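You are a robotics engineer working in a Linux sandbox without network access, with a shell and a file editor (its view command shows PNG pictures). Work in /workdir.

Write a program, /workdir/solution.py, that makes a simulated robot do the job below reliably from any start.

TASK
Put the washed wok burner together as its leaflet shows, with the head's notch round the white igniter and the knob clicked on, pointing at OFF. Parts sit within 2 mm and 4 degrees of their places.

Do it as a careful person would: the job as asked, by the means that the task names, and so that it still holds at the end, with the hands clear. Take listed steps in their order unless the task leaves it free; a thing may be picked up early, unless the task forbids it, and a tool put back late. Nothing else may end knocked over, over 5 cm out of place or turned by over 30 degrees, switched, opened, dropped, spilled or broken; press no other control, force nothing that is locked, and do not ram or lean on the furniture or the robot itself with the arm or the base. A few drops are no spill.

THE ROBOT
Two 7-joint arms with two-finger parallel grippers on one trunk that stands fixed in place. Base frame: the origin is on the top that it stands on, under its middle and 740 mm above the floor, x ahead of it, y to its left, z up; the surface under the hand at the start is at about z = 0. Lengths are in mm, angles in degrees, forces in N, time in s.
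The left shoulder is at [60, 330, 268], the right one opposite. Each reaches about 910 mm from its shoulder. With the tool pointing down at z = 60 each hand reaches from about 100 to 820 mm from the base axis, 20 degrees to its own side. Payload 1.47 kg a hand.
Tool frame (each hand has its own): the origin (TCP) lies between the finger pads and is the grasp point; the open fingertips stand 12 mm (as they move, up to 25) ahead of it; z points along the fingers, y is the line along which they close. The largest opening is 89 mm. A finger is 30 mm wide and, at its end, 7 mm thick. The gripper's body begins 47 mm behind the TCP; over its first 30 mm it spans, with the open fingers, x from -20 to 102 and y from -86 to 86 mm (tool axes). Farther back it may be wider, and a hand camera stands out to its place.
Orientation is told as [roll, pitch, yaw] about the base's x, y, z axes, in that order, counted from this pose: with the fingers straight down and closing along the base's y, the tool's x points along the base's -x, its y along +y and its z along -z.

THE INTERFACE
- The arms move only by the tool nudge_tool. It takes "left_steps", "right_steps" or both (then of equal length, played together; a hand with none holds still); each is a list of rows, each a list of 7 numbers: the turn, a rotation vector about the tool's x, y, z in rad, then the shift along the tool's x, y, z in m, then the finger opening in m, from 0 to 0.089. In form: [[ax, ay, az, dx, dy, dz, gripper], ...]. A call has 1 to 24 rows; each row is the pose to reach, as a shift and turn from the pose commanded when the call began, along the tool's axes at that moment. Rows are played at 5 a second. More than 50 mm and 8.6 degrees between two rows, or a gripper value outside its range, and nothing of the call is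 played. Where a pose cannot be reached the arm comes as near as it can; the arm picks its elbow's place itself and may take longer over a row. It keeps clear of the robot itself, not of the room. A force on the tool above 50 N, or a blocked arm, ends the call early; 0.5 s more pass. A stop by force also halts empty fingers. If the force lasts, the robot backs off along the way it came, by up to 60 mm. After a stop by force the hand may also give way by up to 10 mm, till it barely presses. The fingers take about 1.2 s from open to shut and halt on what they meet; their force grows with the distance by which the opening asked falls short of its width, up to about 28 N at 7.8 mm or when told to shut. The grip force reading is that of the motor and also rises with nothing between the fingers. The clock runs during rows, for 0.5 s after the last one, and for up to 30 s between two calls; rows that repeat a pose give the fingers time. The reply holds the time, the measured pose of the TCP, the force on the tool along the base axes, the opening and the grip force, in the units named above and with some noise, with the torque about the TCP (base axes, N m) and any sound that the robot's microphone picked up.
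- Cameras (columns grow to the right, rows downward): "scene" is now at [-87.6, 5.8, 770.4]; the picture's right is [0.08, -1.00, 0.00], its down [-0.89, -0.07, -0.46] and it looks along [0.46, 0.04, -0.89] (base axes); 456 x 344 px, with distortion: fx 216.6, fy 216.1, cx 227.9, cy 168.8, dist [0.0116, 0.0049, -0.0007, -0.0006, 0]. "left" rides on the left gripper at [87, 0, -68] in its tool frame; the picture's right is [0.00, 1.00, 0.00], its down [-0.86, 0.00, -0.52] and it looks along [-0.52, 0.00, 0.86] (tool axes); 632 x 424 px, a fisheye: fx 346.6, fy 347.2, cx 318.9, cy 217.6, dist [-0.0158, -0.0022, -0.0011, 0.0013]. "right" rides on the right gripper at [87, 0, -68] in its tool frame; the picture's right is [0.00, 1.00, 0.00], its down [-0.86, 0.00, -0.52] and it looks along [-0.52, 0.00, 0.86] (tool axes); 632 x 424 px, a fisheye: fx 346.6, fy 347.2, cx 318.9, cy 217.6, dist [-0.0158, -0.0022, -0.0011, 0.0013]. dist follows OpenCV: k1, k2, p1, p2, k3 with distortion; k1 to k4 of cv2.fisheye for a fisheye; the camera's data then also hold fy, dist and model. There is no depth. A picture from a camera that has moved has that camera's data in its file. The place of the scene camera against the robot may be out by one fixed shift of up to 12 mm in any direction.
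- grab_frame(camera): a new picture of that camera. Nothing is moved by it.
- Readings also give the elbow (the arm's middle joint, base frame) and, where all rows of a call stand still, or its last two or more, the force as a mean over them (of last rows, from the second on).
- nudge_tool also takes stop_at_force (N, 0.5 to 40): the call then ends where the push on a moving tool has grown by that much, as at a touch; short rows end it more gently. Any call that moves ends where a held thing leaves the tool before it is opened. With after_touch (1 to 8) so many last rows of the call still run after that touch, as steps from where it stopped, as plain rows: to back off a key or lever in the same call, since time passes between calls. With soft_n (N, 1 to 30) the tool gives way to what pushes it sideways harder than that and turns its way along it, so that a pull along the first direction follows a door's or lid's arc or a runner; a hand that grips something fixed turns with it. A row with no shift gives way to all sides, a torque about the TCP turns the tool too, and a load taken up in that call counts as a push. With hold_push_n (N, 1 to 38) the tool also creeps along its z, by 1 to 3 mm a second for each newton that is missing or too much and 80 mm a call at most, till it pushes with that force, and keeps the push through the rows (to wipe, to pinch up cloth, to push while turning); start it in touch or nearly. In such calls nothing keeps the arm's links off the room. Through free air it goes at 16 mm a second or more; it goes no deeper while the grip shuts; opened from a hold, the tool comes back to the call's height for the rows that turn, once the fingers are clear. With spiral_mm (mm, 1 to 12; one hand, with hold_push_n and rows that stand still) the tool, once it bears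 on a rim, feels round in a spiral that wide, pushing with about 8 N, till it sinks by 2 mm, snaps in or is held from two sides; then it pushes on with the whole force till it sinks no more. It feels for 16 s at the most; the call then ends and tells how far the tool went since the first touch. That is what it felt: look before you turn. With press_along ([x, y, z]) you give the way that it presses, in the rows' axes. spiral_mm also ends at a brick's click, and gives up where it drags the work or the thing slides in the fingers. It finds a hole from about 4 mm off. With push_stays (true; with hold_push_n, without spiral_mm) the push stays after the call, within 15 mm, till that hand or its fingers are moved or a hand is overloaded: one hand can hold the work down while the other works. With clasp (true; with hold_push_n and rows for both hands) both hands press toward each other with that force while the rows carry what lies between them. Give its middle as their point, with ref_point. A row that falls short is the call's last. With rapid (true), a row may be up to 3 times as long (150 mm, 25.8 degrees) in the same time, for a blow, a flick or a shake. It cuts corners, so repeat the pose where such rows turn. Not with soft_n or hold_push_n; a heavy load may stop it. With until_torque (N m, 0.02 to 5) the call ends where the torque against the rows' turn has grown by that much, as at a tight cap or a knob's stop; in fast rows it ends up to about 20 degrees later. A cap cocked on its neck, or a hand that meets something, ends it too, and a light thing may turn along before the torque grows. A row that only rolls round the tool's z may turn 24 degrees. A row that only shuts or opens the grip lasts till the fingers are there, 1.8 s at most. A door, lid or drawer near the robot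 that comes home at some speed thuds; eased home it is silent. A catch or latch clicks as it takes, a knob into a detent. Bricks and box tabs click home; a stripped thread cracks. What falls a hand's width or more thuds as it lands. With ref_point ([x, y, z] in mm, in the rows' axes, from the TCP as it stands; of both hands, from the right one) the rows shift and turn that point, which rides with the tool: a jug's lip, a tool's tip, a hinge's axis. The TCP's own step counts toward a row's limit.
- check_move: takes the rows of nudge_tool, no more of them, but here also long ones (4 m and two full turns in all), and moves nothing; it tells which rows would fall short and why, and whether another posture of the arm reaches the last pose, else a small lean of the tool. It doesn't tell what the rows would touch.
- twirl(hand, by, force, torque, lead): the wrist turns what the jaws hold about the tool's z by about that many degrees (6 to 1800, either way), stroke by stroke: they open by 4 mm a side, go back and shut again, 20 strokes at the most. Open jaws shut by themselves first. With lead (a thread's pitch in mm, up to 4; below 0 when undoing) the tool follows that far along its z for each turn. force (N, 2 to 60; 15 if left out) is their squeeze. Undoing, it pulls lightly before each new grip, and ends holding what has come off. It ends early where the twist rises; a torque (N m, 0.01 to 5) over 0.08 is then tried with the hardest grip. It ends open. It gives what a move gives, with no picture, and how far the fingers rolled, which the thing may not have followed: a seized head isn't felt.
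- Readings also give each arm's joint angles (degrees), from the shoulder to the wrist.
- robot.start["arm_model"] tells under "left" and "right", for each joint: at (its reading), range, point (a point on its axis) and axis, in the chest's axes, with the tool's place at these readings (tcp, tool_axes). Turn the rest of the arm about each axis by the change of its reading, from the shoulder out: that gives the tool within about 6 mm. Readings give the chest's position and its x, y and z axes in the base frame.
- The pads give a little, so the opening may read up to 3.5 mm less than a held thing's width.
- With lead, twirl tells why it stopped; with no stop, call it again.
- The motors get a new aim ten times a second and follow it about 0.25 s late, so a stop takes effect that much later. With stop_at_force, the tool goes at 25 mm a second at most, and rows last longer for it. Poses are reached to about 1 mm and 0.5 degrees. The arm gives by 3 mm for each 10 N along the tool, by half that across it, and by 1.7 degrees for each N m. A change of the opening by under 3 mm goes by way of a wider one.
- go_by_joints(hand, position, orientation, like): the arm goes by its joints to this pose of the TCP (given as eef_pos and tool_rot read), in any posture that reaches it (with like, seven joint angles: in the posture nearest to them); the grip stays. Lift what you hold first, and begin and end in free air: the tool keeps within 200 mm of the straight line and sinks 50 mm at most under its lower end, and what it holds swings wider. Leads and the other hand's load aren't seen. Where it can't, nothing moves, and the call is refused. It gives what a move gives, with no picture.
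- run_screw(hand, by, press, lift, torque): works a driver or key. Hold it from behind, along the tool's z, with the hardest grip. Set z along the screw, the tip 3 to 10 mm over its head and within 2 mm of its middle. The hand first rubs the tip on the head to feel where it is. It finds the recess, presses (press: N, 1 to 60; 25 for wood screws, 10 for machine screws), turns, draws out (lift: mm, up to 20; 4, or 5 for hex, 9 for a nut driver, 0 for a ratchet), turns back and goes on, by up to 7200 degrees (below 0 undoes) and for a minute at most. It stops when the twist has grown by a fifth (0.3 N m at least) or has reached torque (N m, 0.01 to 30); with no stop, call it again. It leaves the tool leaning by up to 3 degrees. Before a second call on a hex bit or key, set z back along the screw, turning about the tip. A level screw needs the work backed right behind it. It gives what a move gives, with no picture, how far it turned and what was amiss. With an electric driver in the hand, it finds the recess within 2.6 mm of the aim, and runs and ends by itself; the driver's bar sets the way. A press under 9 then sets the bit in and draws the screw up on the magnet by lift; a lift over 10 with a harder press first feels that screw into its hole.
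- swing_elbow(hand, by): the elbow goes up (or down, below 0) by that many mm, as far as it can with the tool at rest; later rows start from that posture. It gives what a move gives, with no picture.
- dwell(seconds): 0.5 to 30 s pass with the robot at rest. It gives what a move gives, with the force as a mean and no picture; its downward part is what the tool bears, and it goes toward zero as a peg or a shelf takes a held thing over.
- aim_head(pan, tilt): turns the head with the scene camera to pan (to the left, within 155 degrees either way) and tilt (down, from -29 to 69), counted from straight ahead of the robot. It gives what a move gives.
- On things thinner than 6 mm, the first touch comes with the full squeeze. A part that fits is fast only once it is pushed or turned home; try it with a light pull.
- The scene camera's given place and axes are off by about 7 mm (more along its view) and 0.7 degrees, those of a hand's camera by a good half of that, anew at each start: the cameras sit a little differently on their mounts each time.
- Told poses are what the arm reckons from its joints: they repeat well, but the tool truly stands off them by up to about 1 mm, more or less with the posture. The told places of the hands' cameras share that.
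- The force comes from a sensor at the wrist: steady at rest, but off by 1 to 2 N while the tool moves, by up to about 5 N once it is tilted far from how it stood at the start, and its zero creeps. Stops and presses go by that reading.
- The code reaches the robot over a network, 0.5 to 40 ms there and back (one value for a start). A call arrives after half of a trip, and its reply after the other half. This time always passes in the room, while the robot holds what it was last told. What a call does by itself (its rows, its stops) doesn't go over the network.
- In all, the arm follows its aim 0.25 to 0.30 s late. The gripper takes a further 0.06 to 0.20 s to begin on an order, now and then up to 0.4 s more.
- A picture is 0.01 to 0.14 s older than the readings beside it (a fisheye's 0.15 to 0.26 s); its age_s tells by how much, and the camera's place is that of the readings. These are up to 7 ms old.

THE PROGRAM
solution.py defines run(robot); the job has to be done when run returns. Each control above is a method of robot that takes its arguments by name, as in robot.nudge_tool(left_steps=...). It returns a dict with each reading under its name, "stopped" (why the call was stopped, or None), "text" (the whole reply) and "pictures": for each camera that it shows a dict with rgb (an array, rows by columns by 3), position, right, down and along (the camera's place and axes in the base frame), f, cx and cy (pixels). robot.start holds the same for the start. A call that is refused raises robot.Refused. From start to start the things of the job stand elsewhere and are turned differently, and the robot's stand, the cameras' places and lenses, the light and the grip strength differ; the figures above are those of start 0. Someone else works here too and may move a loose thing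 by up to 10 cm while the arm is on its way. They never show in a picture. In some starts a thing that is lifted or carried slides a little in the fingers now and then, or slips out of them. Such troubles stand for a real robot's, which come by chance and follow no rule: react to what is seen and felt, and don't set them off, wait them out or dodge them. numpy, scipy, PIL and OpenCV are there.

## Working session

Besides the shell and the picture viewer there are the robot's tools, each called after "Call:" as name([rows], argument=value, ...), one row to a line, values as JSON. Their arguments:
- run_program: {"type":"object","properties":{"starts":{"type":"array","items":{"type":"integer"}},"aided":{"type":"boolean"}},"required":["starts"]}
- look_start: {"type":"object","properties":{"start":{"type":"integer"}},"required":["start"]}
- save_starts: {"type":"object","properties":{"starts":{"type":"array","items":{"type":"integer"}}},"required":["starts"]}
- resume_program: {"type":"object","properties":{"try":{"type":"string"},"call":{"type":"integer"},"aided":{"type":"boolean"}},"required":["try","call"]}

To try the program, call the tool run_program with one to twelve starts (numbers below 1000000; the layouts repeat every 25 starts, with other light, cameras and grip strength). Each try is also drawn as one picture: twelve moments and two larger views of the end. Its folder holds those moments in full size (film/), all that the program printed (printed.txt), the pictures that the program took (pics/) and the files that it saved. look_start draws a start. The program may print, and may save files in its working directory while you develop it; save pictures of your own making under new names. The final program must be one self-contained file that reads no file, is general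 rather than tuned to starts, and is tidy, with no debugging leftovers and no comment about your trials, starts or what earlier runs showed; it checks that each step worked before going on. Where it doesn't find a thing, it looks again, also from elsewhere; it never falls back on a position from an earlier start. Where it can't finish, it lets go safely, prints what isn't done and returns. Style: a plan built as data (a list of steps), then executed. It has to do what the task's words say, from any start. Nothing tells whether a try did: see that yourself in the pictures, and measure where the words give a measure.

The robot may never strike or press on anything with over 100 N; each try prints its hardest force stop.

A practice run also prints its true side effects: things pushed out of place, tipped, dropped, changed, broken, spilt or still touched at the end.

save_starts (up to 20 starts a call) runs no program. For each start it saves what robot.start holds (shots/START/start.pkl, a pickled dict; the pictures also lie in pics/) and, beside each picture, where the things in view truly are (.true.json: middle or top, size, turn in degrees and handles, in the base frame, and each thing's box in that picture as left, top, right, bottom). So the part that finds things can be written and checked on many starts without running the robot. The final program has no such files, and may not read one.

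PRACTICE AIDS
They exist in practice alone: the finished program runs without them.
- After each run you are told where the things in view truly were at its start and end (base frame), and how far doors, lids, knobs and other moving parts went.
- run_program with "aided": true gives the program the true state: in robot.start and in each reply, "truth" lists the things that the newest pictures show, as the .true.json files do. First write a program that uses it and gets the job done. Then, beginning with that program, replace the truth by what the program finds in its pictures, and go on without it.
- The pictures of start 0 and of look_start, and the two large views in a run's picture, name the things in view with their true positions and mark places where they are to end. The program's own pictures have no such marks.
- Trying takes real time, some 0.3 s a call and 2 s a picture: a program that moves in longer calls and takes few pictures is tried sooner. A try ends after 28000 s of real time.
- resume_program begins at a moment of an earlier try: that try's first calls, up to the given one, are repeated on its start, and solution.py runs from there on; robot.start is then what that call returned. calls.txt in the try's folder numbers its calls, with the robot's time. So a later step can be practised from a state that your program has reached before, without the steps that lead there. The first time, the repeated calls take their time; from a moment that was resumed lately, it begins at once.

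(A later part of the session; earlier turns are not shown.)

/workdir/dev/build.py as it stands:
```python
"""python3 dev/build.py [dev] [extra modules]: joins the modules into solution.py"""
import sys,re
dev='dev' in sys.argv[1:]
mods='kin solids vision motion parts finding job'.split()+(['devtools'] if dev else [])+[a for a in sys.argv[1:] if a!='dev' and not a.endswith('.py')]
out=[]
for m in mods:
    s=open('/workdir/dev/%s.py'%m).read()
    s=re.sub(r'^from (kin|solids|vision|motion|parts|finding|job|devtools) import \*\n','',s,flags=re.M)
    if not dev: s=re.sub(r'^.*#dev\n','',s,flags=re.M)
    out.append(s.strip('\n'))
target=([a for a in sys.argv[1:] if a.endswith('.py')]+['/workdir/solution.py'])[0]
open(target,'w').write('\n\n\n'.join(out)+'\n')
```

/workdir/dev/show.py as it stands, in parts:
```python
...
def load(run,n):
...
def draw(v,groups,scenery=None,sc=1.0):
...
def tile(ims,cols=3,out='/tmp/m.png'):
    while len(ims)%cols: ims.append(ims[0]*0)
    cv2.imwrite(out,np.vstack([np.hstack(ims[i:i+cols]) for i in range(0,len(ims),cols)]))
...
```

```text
[308 p66]   burner [0.62 0.67 0.11 0.6  0.76 0.43 0.73 0.58] [-0.25  0.35  0.11  0.03 -0.09 -0.06] [[0.1, 0.4], [0.3, 0.0], [0.7, 0.1], [0.8, 0.4], [0.4, 0.4], [0.6, 0.5], [0.0, -0.2]]
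[308 p66]   lowered drop 0 True seen [0.56 0.2  0.34 0.19] [ 0.1 -0.6 -1.7]
[314 p67]   burner [0.69 0.72 0.17 0.66 0.82 0.35 0.73 0.72] [-0.45  0.26 -0.1  -0.02 -0.01 -0.03] [[0.1, 0.6], [0.3, -0.1], [0.8, 0.2], [0.8, 0.3], [0.5, 0.1], [0.6, 0.4], [-0.0, -0.2]]
[314 p67]   check 1 0.77 [0.55 0.17 0.23 0.57] at [363.  134.4 103.1] t0.2 y90.1 | ERR [-1.  -0.7  0.1] yaw 0.1 true tilt 0
done: put on the wok ring
[314 p67] == gas knob 314 446.1
[314 p67]   choose left cost 3.4 hold cost 0.0 up 0 yaw 165 tilt 17
[321 p68]   recognise gas knob 1 0.74 at [ 208.1 -307.9    9.6] t0.2 y126.9 | ERR [-0.9 -0.9  0.6] yaw -0.1 true tilt 0
[321 p68]   choose left cost 5.0 hold cost 0.0 up 0 yaw 127 tilt 0
[325 p69]   recognise gas knob 2 0.74 at [ 208.2 -307.8    9.5] t0.4 y127.2 | ERR [-0.8 -0.9  0.5] yaw 0.2 true tilt 0
[325 p69]   choose left cost 4.8 hold cost 0.0 up 0 yaw 127 tilt 0
[328 p69]   down [-0.08 -0.13 -0.61 -0.17  0.13  0.11]
[329 p69]   gripped 12.0 11.9
[333 p70]   held 0.79 change [ 0.27  0.22 -0.34 -0.17  0.27  0.35] at [ 208.  -307.5  150.6] t0.6 y127.7 | ERR [-0.1 -0.6  0.6] yaw 0.7 true tilt 0
[338 p71]   held 0.7 change [-0.37 -0.31  0.48  0.3   0.4  -0.65] at [239.9  72.3  84. ] t0.6 y0.3 | ERR [ 0.  -0.8  1. ] yaw -0.7 true tilt 1
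[338 p71]   burner [0.77 0.25 0.19 0.   0.01 0.   0.   0.7  0.37] [ 1.67 -0.95  0.21 -0.09 -0.08 -0.05] [[0.1, 0.5], [0.3, -0.1], [0.8, 0.2], [0.8, 0.3], [0.5, 0.1], [0.6, 0.4], [-0.2, -0.1], [-0.4, 0.5]]
[339 p71]   entry [-0.05  0.69 -0.13 -0.14  0.07 -0.22]
[340 p71] EXTRA {'heard': 'snap'}
[340 p71]   felt [0.61 0.53 0.27 0.12]
[341 p71]   click [-0.4  -0.6  -0.53] True [ 0.3 -0.7  0.9]
[347 p72]   burner [0.69 0.21 0.38 0.75 0.68 0.   0.68 0.71 0.75] [ 1.07 -1.03  0.44 -0.04 -0.21  0.01] [[0.0, 0.5], [0.3, -0.1], [1.1, 0.2], [0.8, 0.5], [0.5, 0.1], [1.0, 0.9], [-0.4, -0.3], [-0.0, 0.5]]
[347 p72]   check 1 0.75 [1.05 0.2  1.01 0.47] at [241.4  71.8  57.4] t1.0 y1.2 | ERR [-0.7  0.   0.4] yaw 0.2 true tilt 0
done: put on the gas knob
done: take the hands away

start 14: the program ran to its end; ended at 550 s after 383 calls; force stops 0; side effects: none; picture: runs/014_start14/film.png
truly, at the start (base frame, mm): wok burner body middle [318.0, -54.0, 44.0], turned -94.0 degrees; drip pan middle [399.0, -303.0, 17.0], turned -91.0 degrees; burner head middle [62.0, -142.0, 17.0], turned -88.0 degrees; large brass flame ring middle [157.0, 457.0, 7.0], turned 56.0 degrees; black ring cover middle [206.0, 225.0, 13.0], turned -115.0 degrees; small brass flame crown middle [206.0, 345.0, 15.0], turned 100.0 degrees; small black burner cap middle [492.0, 134.0, 14.0], turned -45.0 degrees; square iron grate middle [481.0, 344.0, 32.0], turned -133.0 degrees; iron wok ring middle [423.0, -558.0, 24.0], turned 73.0 degrees; gas knob middle [282.0, -411.0, 23.0], turned 89.0 degrees; burner board middle [327.0, -389.0, 5.0], turned -91.0 degrees; wok burner leaflet middle [646.0, -3.0, 133.0], turned -90.0 degrees; grate board middle [372.0, 255.0, 5.0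], turned -90.0 degrees
truly, at the end (base frame, mm): wok burner body middle [318.0, -54.0, 44.0], turned -94.0 degrees; drip pan middle [336.0, -56.0, 63.0], turned -80.0 degrees; burner head middle [336.0, -56.0, 72.0], turned -93.0 degrees; large brass flame ring middle [336.0, -55.0, 84.0], turned 173.0 degrees; black ring cover middle [336.0, -55.0, 89.0], turned -88.0 degrees; small black burner cap middle [337.0, -55.0, 92.0], turned 26.0 degrees; square iron grate middle [335.0, -55.0, 83.0], turned 87.0 degrees; iron wok ring middle [336.0, -56.0, 118.0], turned 177.0 degrees; gas knob middle [209.0, -108.0, 71.0], turned -93.0 degrees
, [-0.1, 0.5]]
[343 p75]   entry [ 0.41  0.2  -0.15 -0.18 -0.1  -0.14]
[344 p75]   felt [ 0.25 -0.44  0.13  0.14]
[346 p76]   held 0.69 change [ 0.28  0.26  0.57 -0.12 -0.21 -0.  ] at [336.  -57.1 103.5] t0.3 y177.2 | ERR [ 0.1 -1.   0.5] yaw 0.2 true tilt 0
[346 p76]   burner [0.45 0.52 0.02 0.57 0.66 0.39 0.7  0.66] [-0.13 -0.77  0.37 -0.08  0.05  0.11] [[0.9, -0.2], [0.3, -0.1], [0.2, 0.3], [0.8, 0.5], [0.7, 0.5], [0.9, 0.5], [-0.0, 0.5]]
[346 p76]   lowered drop 0 False seen [0.31 0.07 0.17 0.07] [1.  0.6 1.2]
[352 p77]   burner [0.54 0.59 0.   0.61 0.65 0.2  0.71 0.71] [-0.13 -0.51  0.12 -0.05  0.14  0.08] [[1.0, -0.2], [0.3, -0.1], [0.1, 0.3], [0.8, 0.4], [0.8, 0.5], [0.9, 0.5], [-0.0, 0.5]]
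[352 p77]   check 1 0.75 [0.6  0.1  0.09 0.29] at [335.8 -56.8 103.2] t0.2 y177.3 | ERR [-0.1 -0.8  0.2] yaw 0.3 true tilt 0
done: put on the wok ring
[352 p77] == gas knob 352 503.6
[352 p77]   choose right cost 4.9 hold cost 0.0 up 0 yaw -158 tilt 12
[356 p78]   recognise gas knob 1 0.67 at [ 282.7 -411.4    9.3] t0.3 y179.6 | ERR [ 0.8 -0.4  0.3] yaw 0.6 true tilt 0
[356 p78]   choose right cost 2.6 hold cost 0.0 up 0 yaw 180 tilt 0
[359 p79]   recognise gas knob 2 0.66 at [ 282.6 -411.6    9.2] t0.3 y178.6 | ERR [ 0.6 -0.7  0.2] yaw -0.4 true tilt 0
[359 p79]   choose right cost 2.5 hold cost 0.0 up 0 yaw 179 tilt 0
[362 p79]   down [ 0.6  -0.06 -0.86  0.02 -0.12 -0.04]
[363 p79]   gripped 12.1 11.9
[367 p80]   held 0.79 change [ 0.35  1.28 -0.12  0.13  1.2   0.09] at [ 281.1 -412.9  150.6] t0.9 y178.7 | ERR [-0.1 -0.9 -0.4] yaw -0.3 true tilt 0
[372 p81]   held 0.57 change [ 0.89 -1.04  0.29  0.68 -0.13 -0.1 ] at [ 209.8 -110.    84.3] t0.8 y-3.3 | ERR [ 0.8 -0.2  0.3] yaw -0.3 true tilt 1
[372 p81]   burner [0.69 0.25 0.18 0.   0.07 0.   0.   0.46 0.08] [ 0.31  1.19 -0.31 -0.01  0.02  0.08] [[1.1, -0.4], [0.3, -0.1], [0.1, 0.3], [0.8, 0.4], [0.8, 0.5], [0.9, 0.5], [-0.4, 0.3], [-0.0, -0.6]]
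[373 p81]   entry [-0.34 -0.03 -0.31 -0.27 -0.24  0.2 ]
[374 p81] EXTRA {'heard': 'snap'}
[374 p81]   felt [ 0.73 -0.2   0.45  0.29]
[375 p81]   click [-0.14  0.48  0.18] True [ 1.5 -0.3  0.5]
[381 p82]   burner [0.64 0.35 0.45 0.41 0.46 0.   0.51 0.6  0.53] [-0.36  0.74 -0.19 -0.13 -0.1   0.12] [[0.9, -0.8], [0.2, -0.1], [0.1, 0.3], [0.8, 0.7], [0.8, 0.5], [1.1, 0.7], [-0.6, 0.4], [0.3, -0.3]]
[381 p82]   check 1 0.72 [0.51 0.3  0.18 0.83] at [ 209.3 -108.9   58. ] t0.1 y-2.3 | ERR [ 0.3 -0.9  1. ] yaw 0.7 true tilt 0
done: put on the gas knob
done: take the hands away

start 15: the program ran to its end; ended at 624 s after 428 calls; force stops 0; side effects: none; picture: runs/014_start15/film.png
truly, at the start (base frame, mm): wok burner body middle [328.0, 126.0, 44.0], turned -89.0 degrees; drip pan middle [442.0, -87.0, 17.0], turned -90.0 degrees; burner head middle [289.0, -151.0, 26.0], turned -88.0 degrees; large brass flame ring middle [173.0, 627.0, 13.0], turned -169.0 degrees; black ring cover middle [156.0, 480.0, 12.0], turned 174.0 degrees; small brass flame crown middle [328.0, 436.0, 17.0], turned 89.0 degrees; small black burner cap middle [442.0, 397.0, 14.0], turned -78.0 degrees; square iron grate middle [448.0, 589.0, 32.0], turned -28.0 degrees; iron wok ring middle [438.0, -363.0, 22.0], turned -3.0 degrees; gas knob middle [155.0, -255.0, 14.0], turned 74.0 degrees; grate board middle [338.0, 497.0, 5.0], turned -96.0 degrees; burner board middle [372.0, -175.0, 5.0], turned -90.0 degrees; wok burner leaflet middle [644.0, 193.0, 133.0], turned -90.0 degrees
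truly, at the end (base frame, mm): wok burner body middle [328.0, 126.0, 44.0], turned -89.0 degrees; drip pan middle [345.0, 127.0, 63.0], turned -150.0 degrees; burner head middle [346.0, 127.0, 72.0], turned -90.0 degrees; large brass flame ring middle [347.0, 127.0, 84.0], turned 91.0 degrees; black ring cover middle [346.0, 126.0, 89.0], turned -125.0 degrees; small black burner cap middle [347.0, 126.0, 92.0], turned -123.0 degrees; square iron grate middle [346.0, 127.0, 83.0], turned 1.0 degrees; iron wok ring middle [345.0, 126.0, 118.0], turned 1.0 degrees; gas knob middle [224.0, 64.0, 71.0], turned -88.0 degrees
.2 -0.4  0.4] yaw 0.0 true tilt 0
done: put on the wok ring
[380 p81] == gas knob 380 550.6
[380 p81]   choose left cost 13.8 hold cost 10.0 up 0 yaw 179 tilt 9
[388 p82]   recognise gas knob 1 0.78 at [ 153.8 -255.6    0.2] t0.2 y164.1 | ERR [-1.1 -0.6  0.2] yaw 0.1 true tilt 0
[388 p82]   choose left cost 6.7 hold cost 3.0 up 0 yaw 164 tilt 12
[391 p83]   recognise gas knob 2 0.77 at [ 153.9 -255.7    0.5] t0.5 y163.3 | ERR [-1.  -0.7  0.5] yaw -0.7 true tilt 0
[391 p83]   choose left cost 6.6 hold cost 3.0 up 0 yaw 163 tilt 12
[394 p83]   down [-0.25  0.19 -8.27 -0.   -0.12 -0.05]
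gas knob: the fingers met something beside the gas knob
[397 p83] == gas knob 397 576.7
[397 p83]   choose left cost 10.1 hold cost 7.0 up 0 yaw -137 tilt 12
[400 p84]   recognise gas knob 1 0.77 at [ 154.1 -255.7    0.5] t0.2 y162.8 | ERR [-0.9 -0.7  0.5] yaw -1.2 true tilt 0
[400 p84]   choose left cost 9.8 hold cost 7.0 up 0 yaw -137 tilt 12
[403 p85]   recognise gas knob 2 0.67 at [ 154.  -255.7    0.7] t0.4 y163.8 | ERR [-0.9 -0.7  0.7] yaw -0.2 true tilt 0
[403 p85]   choose left cost 9.9 hold cost 7.0 up 0 yaw -136 tilt 12
[406 p85]   down [-0.21  0.4  -0.01 -0.13 -0.07  0.33]
[407 p85]   gripped 35.7 35.6
[411 p86]   held 0.5 change [-0.09  0.43  0.64  0.27  0.42 -0.25] at [ 155.5 -254.6  125.9] t0.3 y163.6 | ERR [-0.4 -0.5  0.9] yaw -0.4 true tilt 0
[416 p87]   held 0.6 change [-1.11 -1.87 -0.62 -1.86  0.66  2.11] at [221.1  61.6  83.4] t2.0 y3.1 | ERR [-0.8 -0.9  0.4] yaw 2.1 true tilt 0
[416 p87]   burner [0.52 0.04 0.23 0.   0.29 0.   0.   0.74 0.03] [ 0.34 -0.44 -0.09  0.14  0.08 -0.05] [[-0.1, 0.7], [1.0, 0.4], [1.1, 1.5], [1.2, -0.1], [0.7, -0.7], [1.2, -1.2], [0.1, 0.4], [-0.7, -0.3]]
[417 p87]   entry [-0.02  0.03  0.24 -0.01  0.05  0.07]
[418 p87]   felt [ 0.42 10.17  0.06  0.07]
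[419 p87] STOPPED nudge_tool stopped in row 4 (left hand): it sank and bears again, or is held from two sides; the commanded pose is now the measured one
[419 p87] EXTRA {'the left tool went since the first touch': [0.4, 0.4, -0.8], 'heard': 'snap'}
[420 p87]   click [-2.55 -0.41 -9.85] True [-0.2 -0.1  0.3]
[426 p88]   burner [0.59 0.08 0.63 0.3  0.55 0.   0.45 0.8  0.63] [ 0.14 -0.5  -0.06  0.1   0.08 -0.05] [[-0.1, 0.7], [0.9, 0.2], [1.1, 1.6], [0.9, -0.0], [0.7, -0.7], [1.3, -1.0], [0.1, 0.4], [-0.1, 0.3]]
[426 p88]   check 1 0.71 [0.97 1.05 1.01 0.09] at [222.7  63.5  58.6] t1.0 y1.0 | ERR [-1.5 -0.5  1.6] yaw -1.0 true tilt 0
done: put on the gas knob
done: take the hands away

start 16: the program ran to its end; ended at 498 s after 342 calls; force stops 0; side effects: none; picture: runs/014_start16/film.png
truly, at the start (base frame, mm): wok burner body middle [315.0, 126.0, 44.0], turned -91.0 degrees; drip pan middle [416.0, -121.0, 17.0], turned -91.0 degrees; burner head middle [210.0, -182.0, 26.0], turned -90.0 degrees; large brass flame ring middle [160.0, 615.0, 12.0], turned 97.0 degrees; black ring cover middle [171.0, 478.0, 11.0], turned -164.0 degrees; small brass flame crown middle [205.0, 371.0, 17.0], turned -51.0 degrees; small black burner cap middle [417.0, 335.0, 14.0], turned -76.0 degrees; square iron grate middle [495.0, 603.0, 32.0], turned 64.0 degrees; iron wok ring middle [357.0, -332.0, 24.0], turned 85.0 degrees; gas knob middle [222.0, -276.0, 23.0], turned -67.0 degrees; burner board middle [345.0, -208.0, 5.0], turned -91.0 degrees; wok burner leaflet middle [643.0, 128.0, 133.0], turned -89.0 degrees; grate board middle [350.0, 502.0, 5.0], turned -90.0 degrees
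truly, at the end (base frame, mm): wok burner body middle [315.0, 126.0, 44.0], turned -91.0 degrees; drip pan middle [332.0, 126.0, 63.0], turned -92.0 degrees; burner head middle [332.0, 125.0, 72.0], turned -90.0 degrees; large brass flame ring middle [332.0, 124.0, 84.0], turned -9.0 degrees; black ring cover middle [331.0, 124.0, 89.0], turned -14.0 degrees; small brass flame crown middle [333.0, 125.0, 85.0], turned -8.0 degrees; small black burner cap middle [332.0, 125.0, 92.0], turned 148.0 degrees; square iron grate middle [332.0, 125.0, 83.0], turned -1.0 degrees; iron wok ring middle [333.0, 126.0, 118.0], turned 89.0 degrees; gas knob middle [209.0, 67.0, 71.0], turned -90.0 degrees
.64 0.55 0.66 0.69] [-0.05 -0.24  0.12  0.02  0.    0.01] [[0.6, 0.4], [-0.0, -0.2], [-0.5, -1.3], [-1.1, -1.4], [0.3, -0.2], [-0.6, -1.2], [-0.4, 0.3]]
[304 p63]   check 1 0.75 [0.42 0.06 0.15 0.03] at [332.3 124.5 103. ] t0.2 y-1.2 | ERR [-0.7 -1.4 -0. ] yaw -0.2 true tilt 0
done: put on the wok ring
[304 p63] == gas knob 304 433.9
[304 p63]   choose left cost 2.4 hold cost 0.0 up 0 yaw -159 tilt 0
[311 p64]   recognise gas knob 1 0.5 at [ 224.9 -279.8   11. ] t5.9 y21.5 | ERR [ 1.7 -2.9  1.9] yaw -1.5 true tilt 0
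[311 p64]   choose left cost 2.2 hold cost 0.0 up 0 yaw -159 tilt 6
[314 p65]   recognise gas knob 2 0.74 at [ 222.4 -277.     9.8] t0.5 y23.2 | ERR [ 0.4 -1.1  0.8] yaw 0.2 true tilt 0
[314 p65]   choose left cost 2.1 hold cost 0.0 up 0 yaw -157 tilt 1
[317 p65]   down [ 0.71 -0.35 -0.39 -0.06  0.05 -0.23]
[318 p65]   gripped 12.1 11.9
[322 p66]   held 0.79 change [ 0.11 -0.94 -0.38 -0.18  0.51  0.24] at [ 223.2 -277.5  150.3] t0.3 y23.3 | ERR [ 0.2 -0.6  0.3] yaw 0.3 true tilt 0
[327 p67]   held 0.74 change [ 0.17  0.1  -0.26 -0.04 -1.11 -0.35] at [207.8  65.3  83.5] t1.0 y-1.2 | ERR [-0.4 -0.6  0.5] yaw -0.2 true tilt 0
[327 p67]   burner [0.68 0.35 0.32 0.41 0.67 0.   0.   0.42 0.37] [ 0.37 -0.02  0.31 -0.01 -0.02  0.25] [[0.3, 0.4], [-0.0, -0.1], [-0.4, -1.1], [-1.0, -1.4], [0.3, -0.2], [-0.6, -1.2], [-0.1, 0.1], [0.1, 0.8]]
[328 p67]   entry [ 0.07 -0.01 -0.26  0.04 -0.14 -0.11]
[329 p67]   felt [ 0.45 10.86  0.15  0.11]
[330 p67] STOPPED nudge_tool stopped in row 4 (left hand): it sank and bears again, or is held from two sides; the commanded pose is now the measured one
[330 p67] EXTRA {'the left tool went since the first touch': [-0.2, 1.0, -11.3], 'heard': 'snap'}
[331 p67]   click [ -0.43   0.17 -10.86] True [1.3 0.3 0.2]
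[337 p68]   burner [0.79 0.44 0.34 0.36 0.68 0.   0.09 0.75 0.62] [ 0.43  0.09  0.11  0.03 -0.02  0.24] [[0.2, 0.2], [-0.1, -0.0], [-0.3, -0.9], [-0.9, -1.2], [0.3, -0.2], [-0.6, -1.2], [-0.0, -0.1], [0.2, 0.9]]
[337 p68]   check 1 0.59 [1.58 1.12 0.66 0.52] at [209.1  66.6  58.6] t0.6 y-0.6 | ERR [-0.1 -0.4  1.6] yaw -0.6 true tilt 0
[340 p69]   burner [0.61 0.6  0.04 0.7  0.72 0.53 0.63 0.65 0.63] [ 0.18  0.7   0.96  0.32 -0.03  0.03] [[0.2, 0.0], [-0.1, -0.1], [-0.2, -1.1], [-1.0, -1.4], [0.4, -0.4], [-0.2, -1.1], [-0.3, 0.3], [0.5, 0.8]]
[340 p69]   check 2 0.58 [1.36 0.67 0.69 0.06] at [208.9  66.4  58.2] t0.7 y-1.0 | ERR [-0.2 -0.5  1.2] yaw -1.0 true tilt 0
done: put on the gas knob
done: take the hands away
```

```bash
cd /workdir; ls runs/014_start5 | grep -v '^p[0-9]*.pkl'; for d in runs/014_*; do echo "#### $d"; grep -E "^[a-z ]+: |REFUSED|STOPPED|search|calibrated|room" $d/printed.txt | grep -v "^done" | grep -v "it sank and bears" | cut -c1-190; done
```

```text
calls.txt
film
film.png
pics
printed.txt
solution.py
#### runs/014_start0
[19 p5] calibrated left 0.73 [-0.96 -2.32  0.79  0.05 -0.43 -0.07] body [347.89  41.6   55.12] -0.06 0.08
[36 p10] calibrated right 0.73 [-0.96  1.41  1.07  0.23 -0.25  0.38] body [349.07  41.35  55.11] 0.06 0.05
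[50 p14] room 637.0 545.07
[320 p67] REFUSED go_by_joints it found no way there; nothing moved [ 81.  21.  -2. 106.  12.  53.  87.]
[322 p67] REFUSED go_by_joints it found no way there; nothing moved [ 81.  21.  -2. 106.  12.  53.  87.]
[324 p67] REFUSED go_by_joints it found no way there; nothing moved [ 81.  21.  -2. 106.  12.  53.  87.]
#### runs/014_start14
[19 p5] calibrated left 0.74 [-5.07  0.82 -4.1  -0.21  0.25 -0.29] body [336.16 -55.83  54.92] -3.63 0.04
[37 p10] calibrated right 0.15 [-1.73 -6.95  1.09 -0.71 -0.13  0.65] body [367.38 -58.01  55.03] -3.59 0.09
[54 p15] calibrated right 0.16 [-0.61 -6.86  1.75 -0.72 -0.2   0.4 ] body [367.45 -58.    55.07] -3.33 0.07
[70 p20] calibrated right 0.67 [-2.3  -4.21  4.88 -0.45  0.09  0.18] body [335.8  -56.18  55.09] -3.15 0.11
[84 p24] room 537.0 549.8
[284 p63] STOPPED nudge_tool stopped in row 3 (left hand): the held thing left the tool; the commanded pose is now the measured one
square grate: it slipped out of the fingers
[293 p65]   search square grate 0.58 at [482.  344.1   4. ] t3.3 y46.7 | ERR [ 0.1  0.3 -0.5] yaw -0.3 true tilt 3
#### runs/014_start15
[19 p5] calibrated left 0.75 [-1.81 -2.23  0.41  0.26 -0.06  0.2 ] body [345.04 125.66  55.13] 0.94 0.09
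[37 p10] calibrated right 0.69 [ 5.75 -0.88 -7.17  0.03 -0.24  0.28] body [344.41 125.78  54.96] 0.92 0.12
[53 p14] room 737.0 546.41
[130 p29] STOPPED nudge_tool stopped in row 8 (left hand): the held thing left the tool; the commanded pose is now the measured one
brass flame ring: it slipped out of the fingers
[139 p31]   search brass flame ring 0.8 at [177.5 624.4   6.1] t8.4 y-0.1 | ERR [-1.5 -1.5 -1.5] yaw 0.0 true tilt 9
square grate: it slipped out of the fingers
[315 p67]   search square grate 0.62 at [423.5 599.6   4.8] t3.3 y72.4 | ERR [-1.  -0.9  0.2] yaw -0.6 true tilt 3
gas knob: the fingers met something beside the gas knob
#### runs/014_start16
[19 p5] calibrated left 0.74 [ 1.95  1.21  1.29 -0.48 -0.09 -0.18] body [332.88 124.76  55.07] -0.79 0.07
[38 p10] calibrated right 0.7 [-2.78  0.96 -6.4  -0.24 -0.66  0.55] body [332.26 124.01  54.93] -1.11 0.1
[54 p14] room 733.0 546.26
#### runs/014_start17
[19 p5] calibrated left 0.74 [ 3.89 -0.68 -6.56 -0.28 -0.48  0.31] body [317.24  30.74  54.88] -0.46 0.15
[37 p10] calibrated right 0.73 [ 0.82 -3.56 -1.55  0.   -0.05  0.11] body [317.59  31.45  54.97] -0.59 0.18
[51 p14] room 641.0 552.59
[159 p35] STOPPED nudge_tool stopped in row 6 (right hand): the held thing left the tool; the commanded pose is now the measured one
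black ring cover: it slipped out of the fingers
[171 p37]   search black ring cover 0.66 at [201.6 340.6   6.4] t4.9 y-0.3 | ERR [ 2.2  1.4 -0.6] yaw 0.0 true tilt 8
black burner cap: the fingers missed the black burner cap
#### runs/014_start2
[19 p5] calibrated left 0.72 [ 2.2  -0.51 -1.54 -0.25 -0.39  0.05] body [316.76  -3.25  54.92] -0.35 0.05
[37 p10] calibrated right 0.72 [-2.53 -1.53 -5.85 -0.27  0.29  0.25] body [317.12  -3.98  54.93] -0.15 0.09
[51 p14] room 589.0 495.12
#### runs/014_start3
[18 p5] calibrated left 0.74 [-4.72  1.08 -2.72 -0.22  0.18  0.06] body [311.4   33.89  54.88] 3.27 0.07
[36 p10] calibrated right 0.17 [ 1.17  3.94 -5.14  0.41 -0.51  0.38] body [317.98  38.94  54.96] 2.3 0.04
[53 p15] calibrated right 0.62 [  4.49  -1.98 -11.69  -0.49  -0.32   0.01] body [311.83  33.23  54.9 ] 2.87 0.06
[67 p19] room 637.0 543.83
[80 p21] STOPPED nudge_tool stopped in row 7 (right hand): the held thing left the tool; the commanded pose is now the measured one
drip pan: it slipped out of the fingers
[161 p36] STOPPED nudge_tool stopped in row 9 (left hand): the held thing left the tool; the commanded pose is now the measured one
brass flame ring: it slipped out of the fingers
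[171 p38]   search brass flame ring 0.79 at [208.  511.4   4.9] t7.0 y0.3 | ERR [ 0.6 -0.9 -1.6] yaw 0.0 true tilt 8
#### runs/014_start4
[19 p5] calibrated left 0.77 [ 2.46  4.93 -6.38 -0.42  0.05  0.02] body [318.51 184.27  54.92] 3.25 0.18
[37 p10] calibrated right 0.73 [ 3.59  0.19 -0.89 -0.1  -0.33 -0.23] body [318.55 184.82  54.78] 3.31 0.08
[52 p14] room 781.0 541.55
brass flame ring: it slipped out of the fingers
[136 p31]   search brass flame ring 0.8 at [237.9 638.4   8.5] t0.1 y-0.0 | ERR [-1.2 -0.6 -1. ] yaw 0.0 true tilt 0
#### runs/014_start5
[19 p5] calibrated left 0.75 [ 4.93 -2.29 -7.73 -0.37 -0.33  0.13] body [362.91  92.24  54.95] -2.19 0.02
[37 p10] calibrated right 0.7 [ 1.02  3.33 -7.48 -0.14  0.44 -0.29] body [363.77  91.78  54.92] -0.89 0.04
[52 p14] room 689.0 547.77
    view = view or self.search(part, known.frame[:3, 3] if known else None)
  File "solution.py", line 1220, in search
#### runs/014_start7
[19 p5] calibrated left 0.72 [-0.37 -0.92 -2.43  0.01  0.14  0.01] body [295.38 -61.37  54.9 ] -0.28 0.08
[37 p10] calibrated right 0.71 [ 5.17 -0.73 -4.68  0.27  0.37 -0.05] body [294.97 -60.77  54.95] -0.59 0.12
[51 p14] room 537.0 547.97
[164 p35] STOPPED nudge_tool stopped in row 9 (right hand): the held thing left the tool; the commanded pose is now the measured one
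black ring cover: it slipped out of the fingers
[176 p37]   search black ring cover 0.71 at [195.7 245.    9. ] t10.2 y-0.0 | ERR [ 0.8 -1.  -0.1] yaw 0.0 true tilt 10
brass flame crown: the fingers met something beside the brass flame crown
brass flame crown: the fingers met something beside the brass flame crown
[338 p67] STOPPED nudge_tool stopped in row 7 (right hand): the held thing left the tool; the commanded pose is now the measured one
wok ring: it slipped out of the fingers
[347 p69]   search wok ring 0.54 at [ 477.7 -528.5    9.2] t8.4 y50.7 | ERR [ 1.8 -1.   0. ] yaw -0.3 true tilt 8
#### runs/014_start8
[18 p5] calibrated left 0.7 [-2.04  0.88 -0.03 -0.31 -0.2  -0.14] body [322.74  30.62  54.98] -2.01 0.19
[36 p10] calibrated right 0.13 [ 2.89 -0.66  1.25  0.66 -0.58 -0.3 ] body [344.56  28.57  54.99] -1.37 0.13
[53 p15] calibrated right 0.09 [ 2.26  1.81  2.53  0.31 -0.33  0.55] body [348.72  27.96  54.97] -2.39 0.02
[69 p20] calibrated right 0.72 [-2.26 -3.2   2.13  0.2  -0.18 -0.2 ] body [323.26  29.69  55.08] -1.72 0.08
[83 p24] room 637.0 555.26
[127 p33] REFUSED go_by_joints it found no way there; nothing moved [  90.   17.   -6.  116.  -22.   47. -133.]
[128 p33] REFUSED go_by_joints it found no way there; nothing moved [ 84.  15.  -6. 113.   2.  52. -93.]
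[130 p33] REFUSED go_by_joints it found no way there; nothing moved [  90.   17.   -6.  116.  -22.   47. -133.]
burner head: the left arm finds no way
[135 p34] REFUSED go_by_joints it found no way there; nothing moved [  84.   17.    0.  116.  -25.   48. -149.]
[137 p34] REFUSED go_by_joints it found no way there; nothing moved [  84.   17.    0.  116.  -25.   48. -149.]
[139 p34] REFUSED go_by_joints it found no way there; nothing moved [  84.   17.    0.  116.  -25.   48. -149.]
burner head: the left arm finds no way
#### runs/014_start9
[18 p5] calibrated left 0.75 [-2.23  4.45 -3.14 -0.18 -0.47 -0.18] body [364.85 133.18  54.85] 0.66 0.12
[37 p10] calibrated right 0.69 [-0.49 -1.57 -2.75 -0.12  0.42 -0.1 ] body [363.53 134.23  54.89] 0.74 0.06
[53 p14] room 737.0 541.53
```

```bash
cd /workdir; grep -h "rough body" runs/014_*/printed.txt; grep -h "survey" runs/014_start5/printed.txt | cut -c1-150; python3 dev/show.py 014_start14 6 11 16 ; cp /tmp/m.png /tmp/m1.png; python3 dev/show.py 014_start5 11 12 13 raw;  python3 -c "
import cv2,numpy as np
cv2.imwrite('/tmp/m.png',np.vstack([cv2.imread('/tmp/m1.png'),cv2.imread('/tmp/m.png')]))"
```

```text
[6 p1] rough body left 0.71 [343.41  41.29  55.09] -0.09
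[23 p6] rough body right 0.77 [350.88  40.68  55.11] 0.53
[6 p1] rough body left 0.58 [333.49 -58.53  54.91] -3.68
[24 p6] rough body right 0.14 [368.01 -57.23  55.  ] -3.11
[41 p11] rough body right 0.15 [367.96 -60.52  55.  ] -2.6
[57 p16] rough body right 0.48 [333.76 -58.08  55.09] -2.63
[6 p1] rough body left 0.74 [340.67 126.44  55.14] 1.0
[24 p6] rough body right 0.48 [338.96 124.14  54.93] 0.79
[6 p1] rough body left 0.77 [336.72 123.59  55.09] -0.91
[25 p6] rough body right 0.48 [337.25 120.73  54.95] -0.11
[6 p1] rough body left 0.52 [318.14  33.05  54.9 ] -0.14
[24 p6] rough body right 0.82 [315.32  29.47  54.94] -0.49
[6 p1] rough body left 0.75 [317.2   -3.48  54.93] -0.06
[24 p6] rough body right 0.56 [316.75  -5.29  54.95] 0.08
[5 p1] rough body left 0.66 [309.34  30.79  54.88] 3.32
[23 p6] rough body right 0.33 [306.65  32.48  54.97] 3.43
[40 p11] rough body right 0.37 [307.92  30.16  54.96] 3.43
[6 p1] rough body left 0.43 [323.93 184.24  54.94] 3.08
[24 p6] rough body right 0.8 [317.45 186.91  54.8 ] 3.18
[6 p1] rough body left 0.47 [363.26  97.3   54.94] -2.42
[24 p6] rough body right 0.47 [362.6   95.5   54.96] -0.71
[6 p1] rough body left 0.72 [294.82 -60.1   54.89] -0.28
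[24 p6] rough body right 0.67 [287.35 -58.26  54.93] -0.81
[5 p1] rough body left 0.78 [321.68  26.27  54.99] -2.05
[23 p6] rough body right 0.15 [356.29  24.01  55.  ] -1.82
[40 p11] rough body right 0.14 [358.23  24.09  55.01] -1.8
[56 p16] rough body right 0.61 [319.14  24.71  55.08] -2.38
[5 p1] rough body left 0.6 [366.11 127.52  54.87] 0.79
[24 p6] rough body right 0.74 [361.01 134.16  54.9 ] 0.47
[52 p14]   survey brass flame ring 0.83 at [263.8 560.9   8.6] t0.3 y0.0 | ERR [ 1.7  1.9 -0.9] yaw 0.0 true tilt 0
[52 p14]   survey black burner cap 0.81 at [346.3 281.7  -0.2] t0.2 y-0.0 | ERR [-1.7  7.7 -9.2] yaw 0.0 true tilt 0
[52 p14]   survey brass flame crown 0.75 at [247.7 425.1  -0. ] t0.1 y0.0 | ERR [-2.3  2.1 -9. ] yaw 0.0 true tilt 0
[52 p14]   survey black ring cover 0.68 at [204.3 303.6   8.1] t9.3 y-0.4 | ERR [-0.5  4.5  0. ] yaw 0.0 true tilt 9
[52 p14]   survey wok ring 0.66 at [ 441.  -405.1    6.2] t6.8 y57.5 | ERR [ 2.   0.1 -1.9] yaw 0.5 true tilt 7
[52 p14]   survey square grate 0.63 at [495.8 482.2   3.7] t2.9 y16.2 | ERR [ 1.2 -1.5 -0.8] yaw -0.8 true tilt 3
[52 p14]   survey drip pan 0.61 at [ 443.1 -136.3   10. ] t0.3 y0.0 | ERR [1.  0.7 0.5] yaw 0.0 true tilt 0
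[52 p14]   survey burner head 0.38 at [ 204.5 -123.6   10.6] t17.8 y160.0 | ERR [ 3.3 -1.6  4.8] yaw -0.0 true tilt 18
[52 p14]   survey gas knob 0.31 at [348.6 281.2   9. ] t0.0 y-14.3 | ERR [101.6 528.2   0. ] yaw 80.7 true tilt 0
[52 p14]   survey gas knob 0.17 at [494.7 570.6   9. ] t0.0 y1.4 | ERR [247.7 817.6   0. ] yaw 96.4 true tilt 0
[52 p14]   survey burner head 0.13 at [ 565.5 -803.2   -0. ] t0.1 y135.9 | ERR [ 369.5 -681.2   -5. ] yaw -24.1 true tilt 18
[52 p14]   survey gas knob 0.11 at [531.4 416.6   0. ] t0.1 y-104.3 | ERR [284.4 663.6  -9. ] yaw -9.3 true tilt 0
[52 p14]   survey burner head 0.11 at [ 94.  357.7   8.5] t15.2 y59.1 | ERR [-104.1  475.8    2.9] yaw -100.9 true tilt 18
```

View /tmp/m.png

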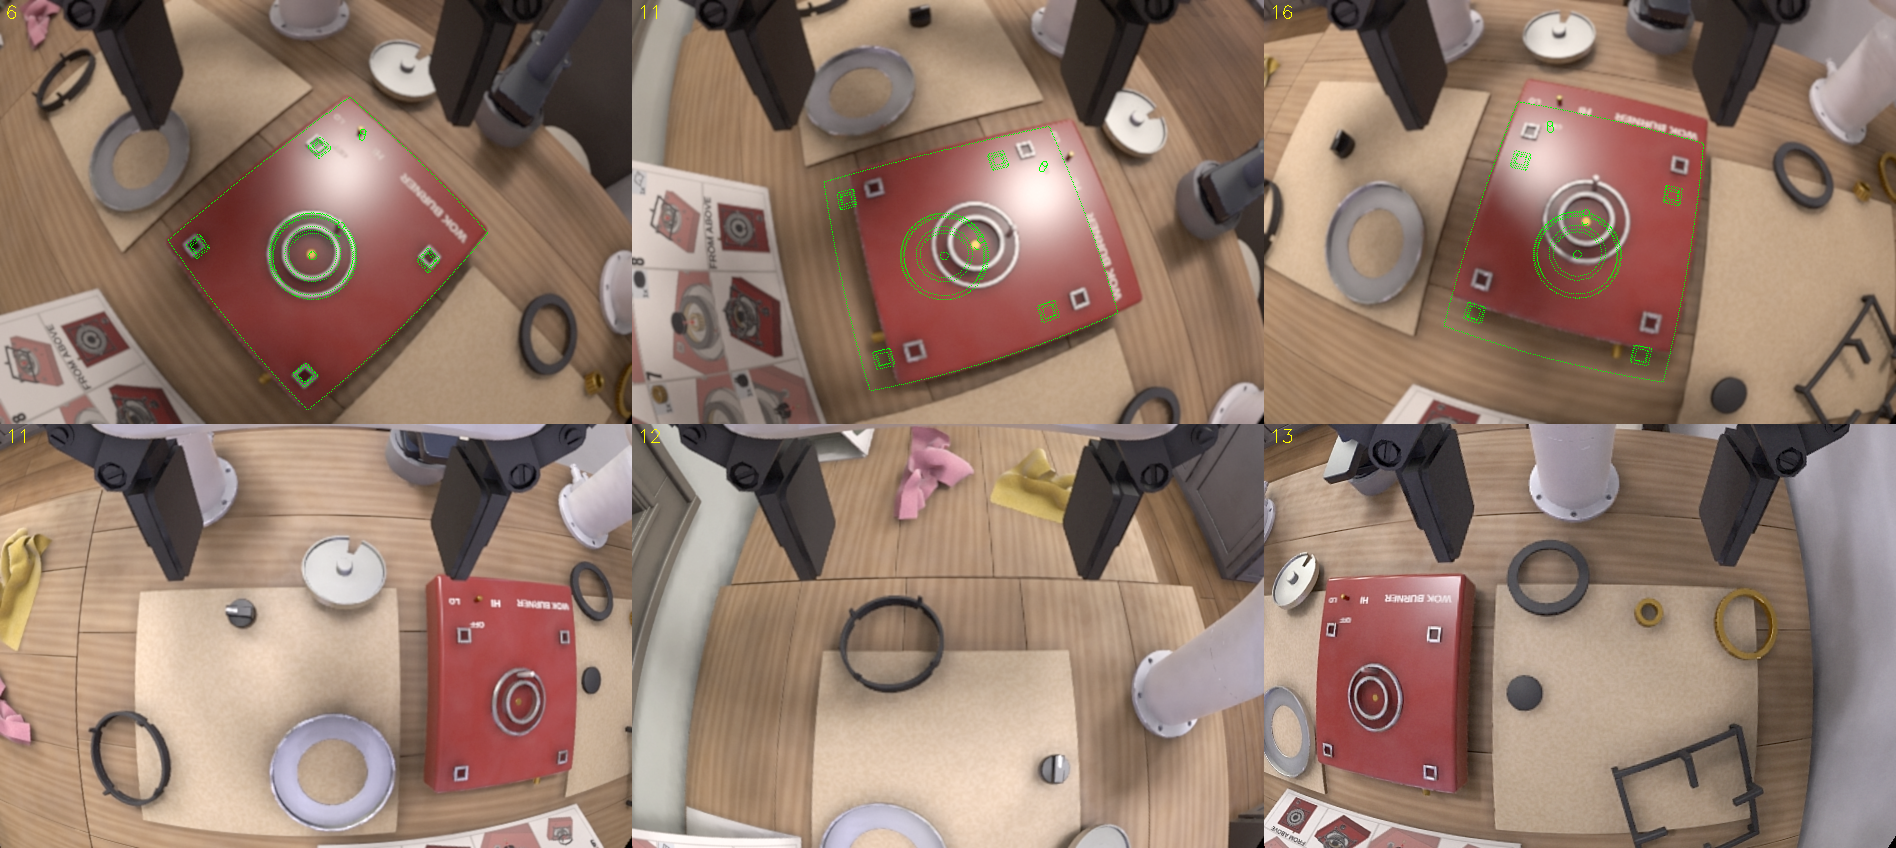

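```bash
cd /workdir; grep -A22 "== brass flame crown" runs/014_start7/printed.txt | grep -E "choose|recog|down|gripped|met" | cut -c1-160 | head -24; echo; grep -A14 "== black burner cap" runs/014_start17/printed.txt | cut -c1-160 | head -20; cat > /tmp/two.py <<'E'
import sys
sys.path.insert(0,'/workdir/dev')
from show import *
ims=[]
for a in sys.argv[1:]:
    run,n=a.split(':'); v=load(run,n)
    ims.append(draw(v,[(v.assembly,(0,255,0)),([v.held] if v.part else [],(255,255,0)),(list(v.loose.values()),(0,255,255))]))
tile(ims,min(3,len(ims)))
E
grep -n "met something\|missed" runs/014_start7/printed.txt runs/014_start17/printed.txt
```

```text
[206 p43]   choose right cost 1.3 hold cost 0.0 up 0 yaw -105 tilt 0
[209 p44]   recognise brass flame crown 1 0.66 at [165.7  93.   -0. ] t0.3 y0.0 | ERR [ 0.7 -0.1 -0. ] yaw 0.0 true tilt 0
[209 p44]   choose right cost 1.0 hold cost 0.0 up 0 yaw -105 tilt 0
[212 p45]   recognise brass flame crown 2 0.65 at [165.7  92.9  -0.3] t0.4 y-0.0 | ERR [ 0.7 -0.2 -0.3] yaw 0.0 true tilt 0
[212 p45]   choose right cost 1.0 hold cost 0.0 up 0 yaw -105 tilt 0
[215 p45]   down [-0.32 -0.43 -4.7  -0.06  0.05 -0.  ]
brass flame crown: the fingers met something beside the brass flame crown
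[218 p45]   choose left cost 1.7 hold cost 0.0 up 0 yaw 120 tilt 0
[224 p46]   recognise brass flame crown 1 0.76 at [166.1  92.1  -0.3] t0.1 y-0.0 | ERR [ 1.  -0.9 -0.3] yaw 0.0 true tilt 0
[224 p46]   choose left cost 1.3 hold cost 0.0 up 0 yaw 120 tilt 0
[227 p47]   recognise brass flame crown 2 0.76 at [165.9  92.1  -0.3] t0.1 y-0.0 | ERR [ 0.9 -0.9 -0.3] yaw 0.0 true tilt 0
[227 p47]   choose left cost 1.3 hold cost 0.0 up 0 yaw 120 tilt 0
[230 p47]   down [ 0.2   0.06 -4.13  0.15 -0.04 -0.2 ]
brass flame crown: the fingers met something beside the brass flame crown
[233 p47]   choose left cost 2.4 hold cost 0.0 up 0 yaw 60 tilt 0
[236 p48]   recognise brass flame crown 1 0.77 at [165.8  92.1  -0.2] t0.1 y-0.0 | ERR [ 0.8 -0.9 -0.2] yaw 0.0 true tilt 0
[236 p48]   choose left cost 2.1 hold cost 0.0 up 0 yaw 60 tilt 0
[239 p49]   recognise brass flame crown 2 0.77 at [165.8  92.   -0.2] t0.1 y-0.0 | ERR [ 0.8 -1.  -0.2] yaw 0.0 true tilt 0
[239 p49]   choose left cost 2.1 hold cost 0.0 up 0 yaw 60 tilt 0
[242 p49]   down [-0.16 -0.14 -3.88 -0.02 -0.12 -0.1 ]
[243 p49]   gripped 33.7 34
[261 p53]   choose right cost 4.4 hold cost 0.0 up 0 yaw -180 tilt 16
[267 p54]   recognise black burner cap 1 0.89 at [485.5 184.4   8.5] t0.1 y0.0 | ERR [ 0.5 -0.6 -0.5] yaw 0.0 true tilt 0
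[267 p54]   choose left cost 2.7 hold cost 0.0 up 0 yaw 120 tilt 0

[232 p49] == black burner cap 232 342.0
[232 p49]   choose left cost 2.3 hold cost 0.0 up 0 yaw 135 tilt 0
[237 p50]   recognise black burner cap 1 0.89 at [400.1 203.6   7.9] t0.2 y0.0 | ERR [ 0.1  0.6 -1.1] yaw 0.0 true tilt 0
[237 p50]   choose left cost 2.2 hold cost 0.0 up 0 yaw 135 tilt 0
[240 p51]   recognise black burner cap 2 0.88 at [400.1 204.    8. ] t0.2 y0.0 | ERR [ 0.1  1.  -1. ] yaw 0.0 true tilt 0
[240 p51]   choose left cost 2.2 hold cost 0.0 up 0 yaw 135 tilt 0
[243 p51]   down [ 0.11 -0.28  0.39 -0.06 -0.26  0.  ]
[244 p51]   gripped 0.0 42.9
black burner cap: the fingers missed the black burner cap
[248 p51] == black burner cap 248 365.8
[248 p51]   choose left cost 3.2 hold cost 0.0 up 0 yaw -150 tilt 0
[251 p52]   recognise black burner cap 1 0.88 at [458.7 252.3   7.8] t0.4 y-0.0 | ERR [ 0.7  1.3 -1.2] yaw 0.0 true tilt 0
[251 p52]   choose left cost 2.6 hold cost 0.0 up 0 yaw -135 tilt 0
[254 p53]   recognise black burner cap 2 0.88 at [458.5 251.9   7.9] t0.3 y0.0 | ERR [ 0.5  1.  -1.1] yaw 0.0 true tilt 0
[254 p53]   choose left cost 2.6 hold cost 0.0 up 0 yaw -135 tilt 0
[257 p53]   down [ 0.4  -0.24 -0.38 -0.06 -0.09 -0.1 ]
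[258 p53]   gripped 42.7 42.9
[262 p54]   held 0.83 change [-0.95 -0.36  0.31 -0.19 -0.06 -0.  ] at [456.9 251.6 111.3] t0.5 y-0.0 | ERR [-0.1  0.6 -1.7] yaw 0.0 true tilt 0
[266 p55]   held 0.74 change [-0.14  0.19 -0.11 -0.25  0.93  0.  ] at [318.2  32.1 105.1] t1.0 y-15.7 | ERR [ 0.2  0.1 -0.9] yaw 0.0 true tilt 0
[266 p55]   burner [0.68 0.73 0.14 0.61 0.76 0.69] [-0.03 -0.73  0.13 -0.02  0.06  0.16] [[0.0, 0.9], [0.7, 0.8], [0.7, 0.9], [1.2, 0.6], [0.9, 0.7]]
runs/014_start7/printed.txt:118:brass flame crown: the fingers met something beside the brass flame crown
runs/014_start7/printed.txt:126:brass flame crown: the fingers met something beside the brass flame crown
runs/014_start17/printed.txt:140:black burner cap: the fingers missed the black burner cap
```

```bash
cd /workdir; python3 /tmp/two.py 014_start7:45 014_start7:47 014_start15:82 014_start15:83 014_start15:85 014_start8:33; sed -n '/== burner head/,/done: put on the burner head/p' runs/014_start8/printed.txt | cut -c1-160
```

```text
[120 p32] == burner head 120 187.1
[120 p32]   choose left cost 5.9 hold cost 0.0 up 0 yaw -51 tilt 17
[126 p33]   recognise burner head 1 0.77 at [ 202.3 -182.6    6.2] t17.6 y119.1 | ERR [ 1.1 -0.6  0.4] yaw -1.9 true tilt 17
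[126 p33]   choose left cost 6.0 hold cost 0.0 up 0 yaw -52 tilt 18
[127 p33] REFUSED go_by_joints it found no way there; nothing moved [  90.   17.   -6.  116.  -22.   47. -133.]
[128 p33] REFUSED go_by_joints it found no way there; nothing moved [ 84.  15.  -6. 113.   2.  52. -93.]
[130 p33] REFUSED go_by_joints it found no way there; nothing moved [  90.   17.   -6.  116.  -22.   47. -133.]
burner head: the left arm finds no way
[130 p33] == burner head 130 198.9
[130 p33]   choose left cost 7.2 hold cost 0.0 up 0 yaw -70 tilt 18
[133 p34]   recognise burner head 1 0.78 at [ 202.5 -182.6    5.8] t17.9 y119.1 | ERR [ 1.2 -0.6 -0. ] yaw -1.9 true tilt 17
[133 p34]   choose left cost 7.3 hold cost 0.0 up 0 yaw -70 tilt 18
[135 p34] REFUSED go_by_joints it found no way there; nothing moved [  84.   17.    0.  116.  -25.   48. -149.]
[137 p34] REFUSED go_by_joints it found no way there; nothing moved [  84.   17.    0.  116.  -25.   48. -149.]
[139 p34] REFUSED go_by_joints it found no way there; nothing moved [  84.   17.    0.  116.  -25.   48. -149.]
burner head: the left arm finds no way
[139 p34] == burner head 139 207.0
[139 p34]   choose right cost 7.9 hold cost 6.0 up 0 yaw -110 tilt 25
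[145 p35]   recognise burner head 1 0.68 at [ 203.2 -183.3    6.5] t18.3 y121.6 | ERR [ 1.8 -1.3  0.7] yaw 0.6 true tilt 17
[145 p35]   choose right cost 7.9 hold cost 6.0 up 0 yaw -107 tilt 26
[148 p36]   recognise burner head 2 0.64 at [ 202.8 -182.9    6.1] t17.9 y121.1 | ERR [ 1.6 -0.9  0.3] yaw 0.1 true tilt 17
[148 p36]   choose right cost 7.8 hold cost 6.0 up 0 yaw -108 tilt 26
[151 p36]   down [-0.49  0.23  0.53  0.19 -0.17 -0.02]
[152 p36]   gripped 20.0 20
[156 p37]   held 0.56 change [-0.49 -0.74  0.21  0.22 -0.87 -0.94] at [ 201.8 -178.5  119.9] t17.3 y120.3 | ERR [ 1.8 -0.7  0.1] yaw -0.7 true tilt 17
[160 p38]   held 0.48 change [-0.1   0.74 -0.17  0.12  0.15  0.41] at [323.5  28.9  86.2] t0.1 y178.6 | ERR [ 1.5 -0.2  0.2] yaw 0.6 true tilt 0
[160 p38]   burner [0.66 0.5 ] [ 0.16  0.35  0.43 -0.04  0.02  0.  ] [[0.3, -0.7]]
[161 p38]   entry [-0.32 -0.5   0.31 -0.01 -0.02  0.23]
[162 p38]   felt [ 0.64 -0.25  0.11  0.2 ]
[164 p39]   held 0.59 change [0.28 0.05 0.08 0.21 0.24 1.09] at [323.7  29.6  55.3] t0.4 y179.2 | ERR [ 1.6 -0.3  0.3] yaw 2.2 true tilt 0
[164 p39]   burner [0.76 0.37] [ 0.05  0.26  0.53 -0.21 -0.16 -0.11] [[0.3, -0.6]]
[164 p39]   lowered drop 0 True seen [ 0.47 -0.28  0.15  1.  ] [ 0.2 -0.9  0.1]
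[170 p40]   burner [0.7  0.54] [0.24 0.21 0.55 0.03 0.   0.03] [[0.4, -0.6]]
[170 p40]   check 1 0.68 [ 0.62 -0.42  0.37  0.58] at [323.5  29.1  54.7] t0.4 y178.9 | ERR [ 1.5 -0.8 -0.3] yaw 1.9 true tilt 0
[174 p41]   burner [0.76 0.65] [-0.17 -0.01  0.18 -0.   -0.15  0.01] [[0.4, -0.6]]
[174 p41]   check 2 0.44 [ 0.53 -0.21  0.29  0.4 ] at [323.3  29.2  54.9] t0.3 y178.7 | ERR [ 1.3 -0.7 -0.1] yaw 1.7 true tilt 0
done: put on the burner head
```

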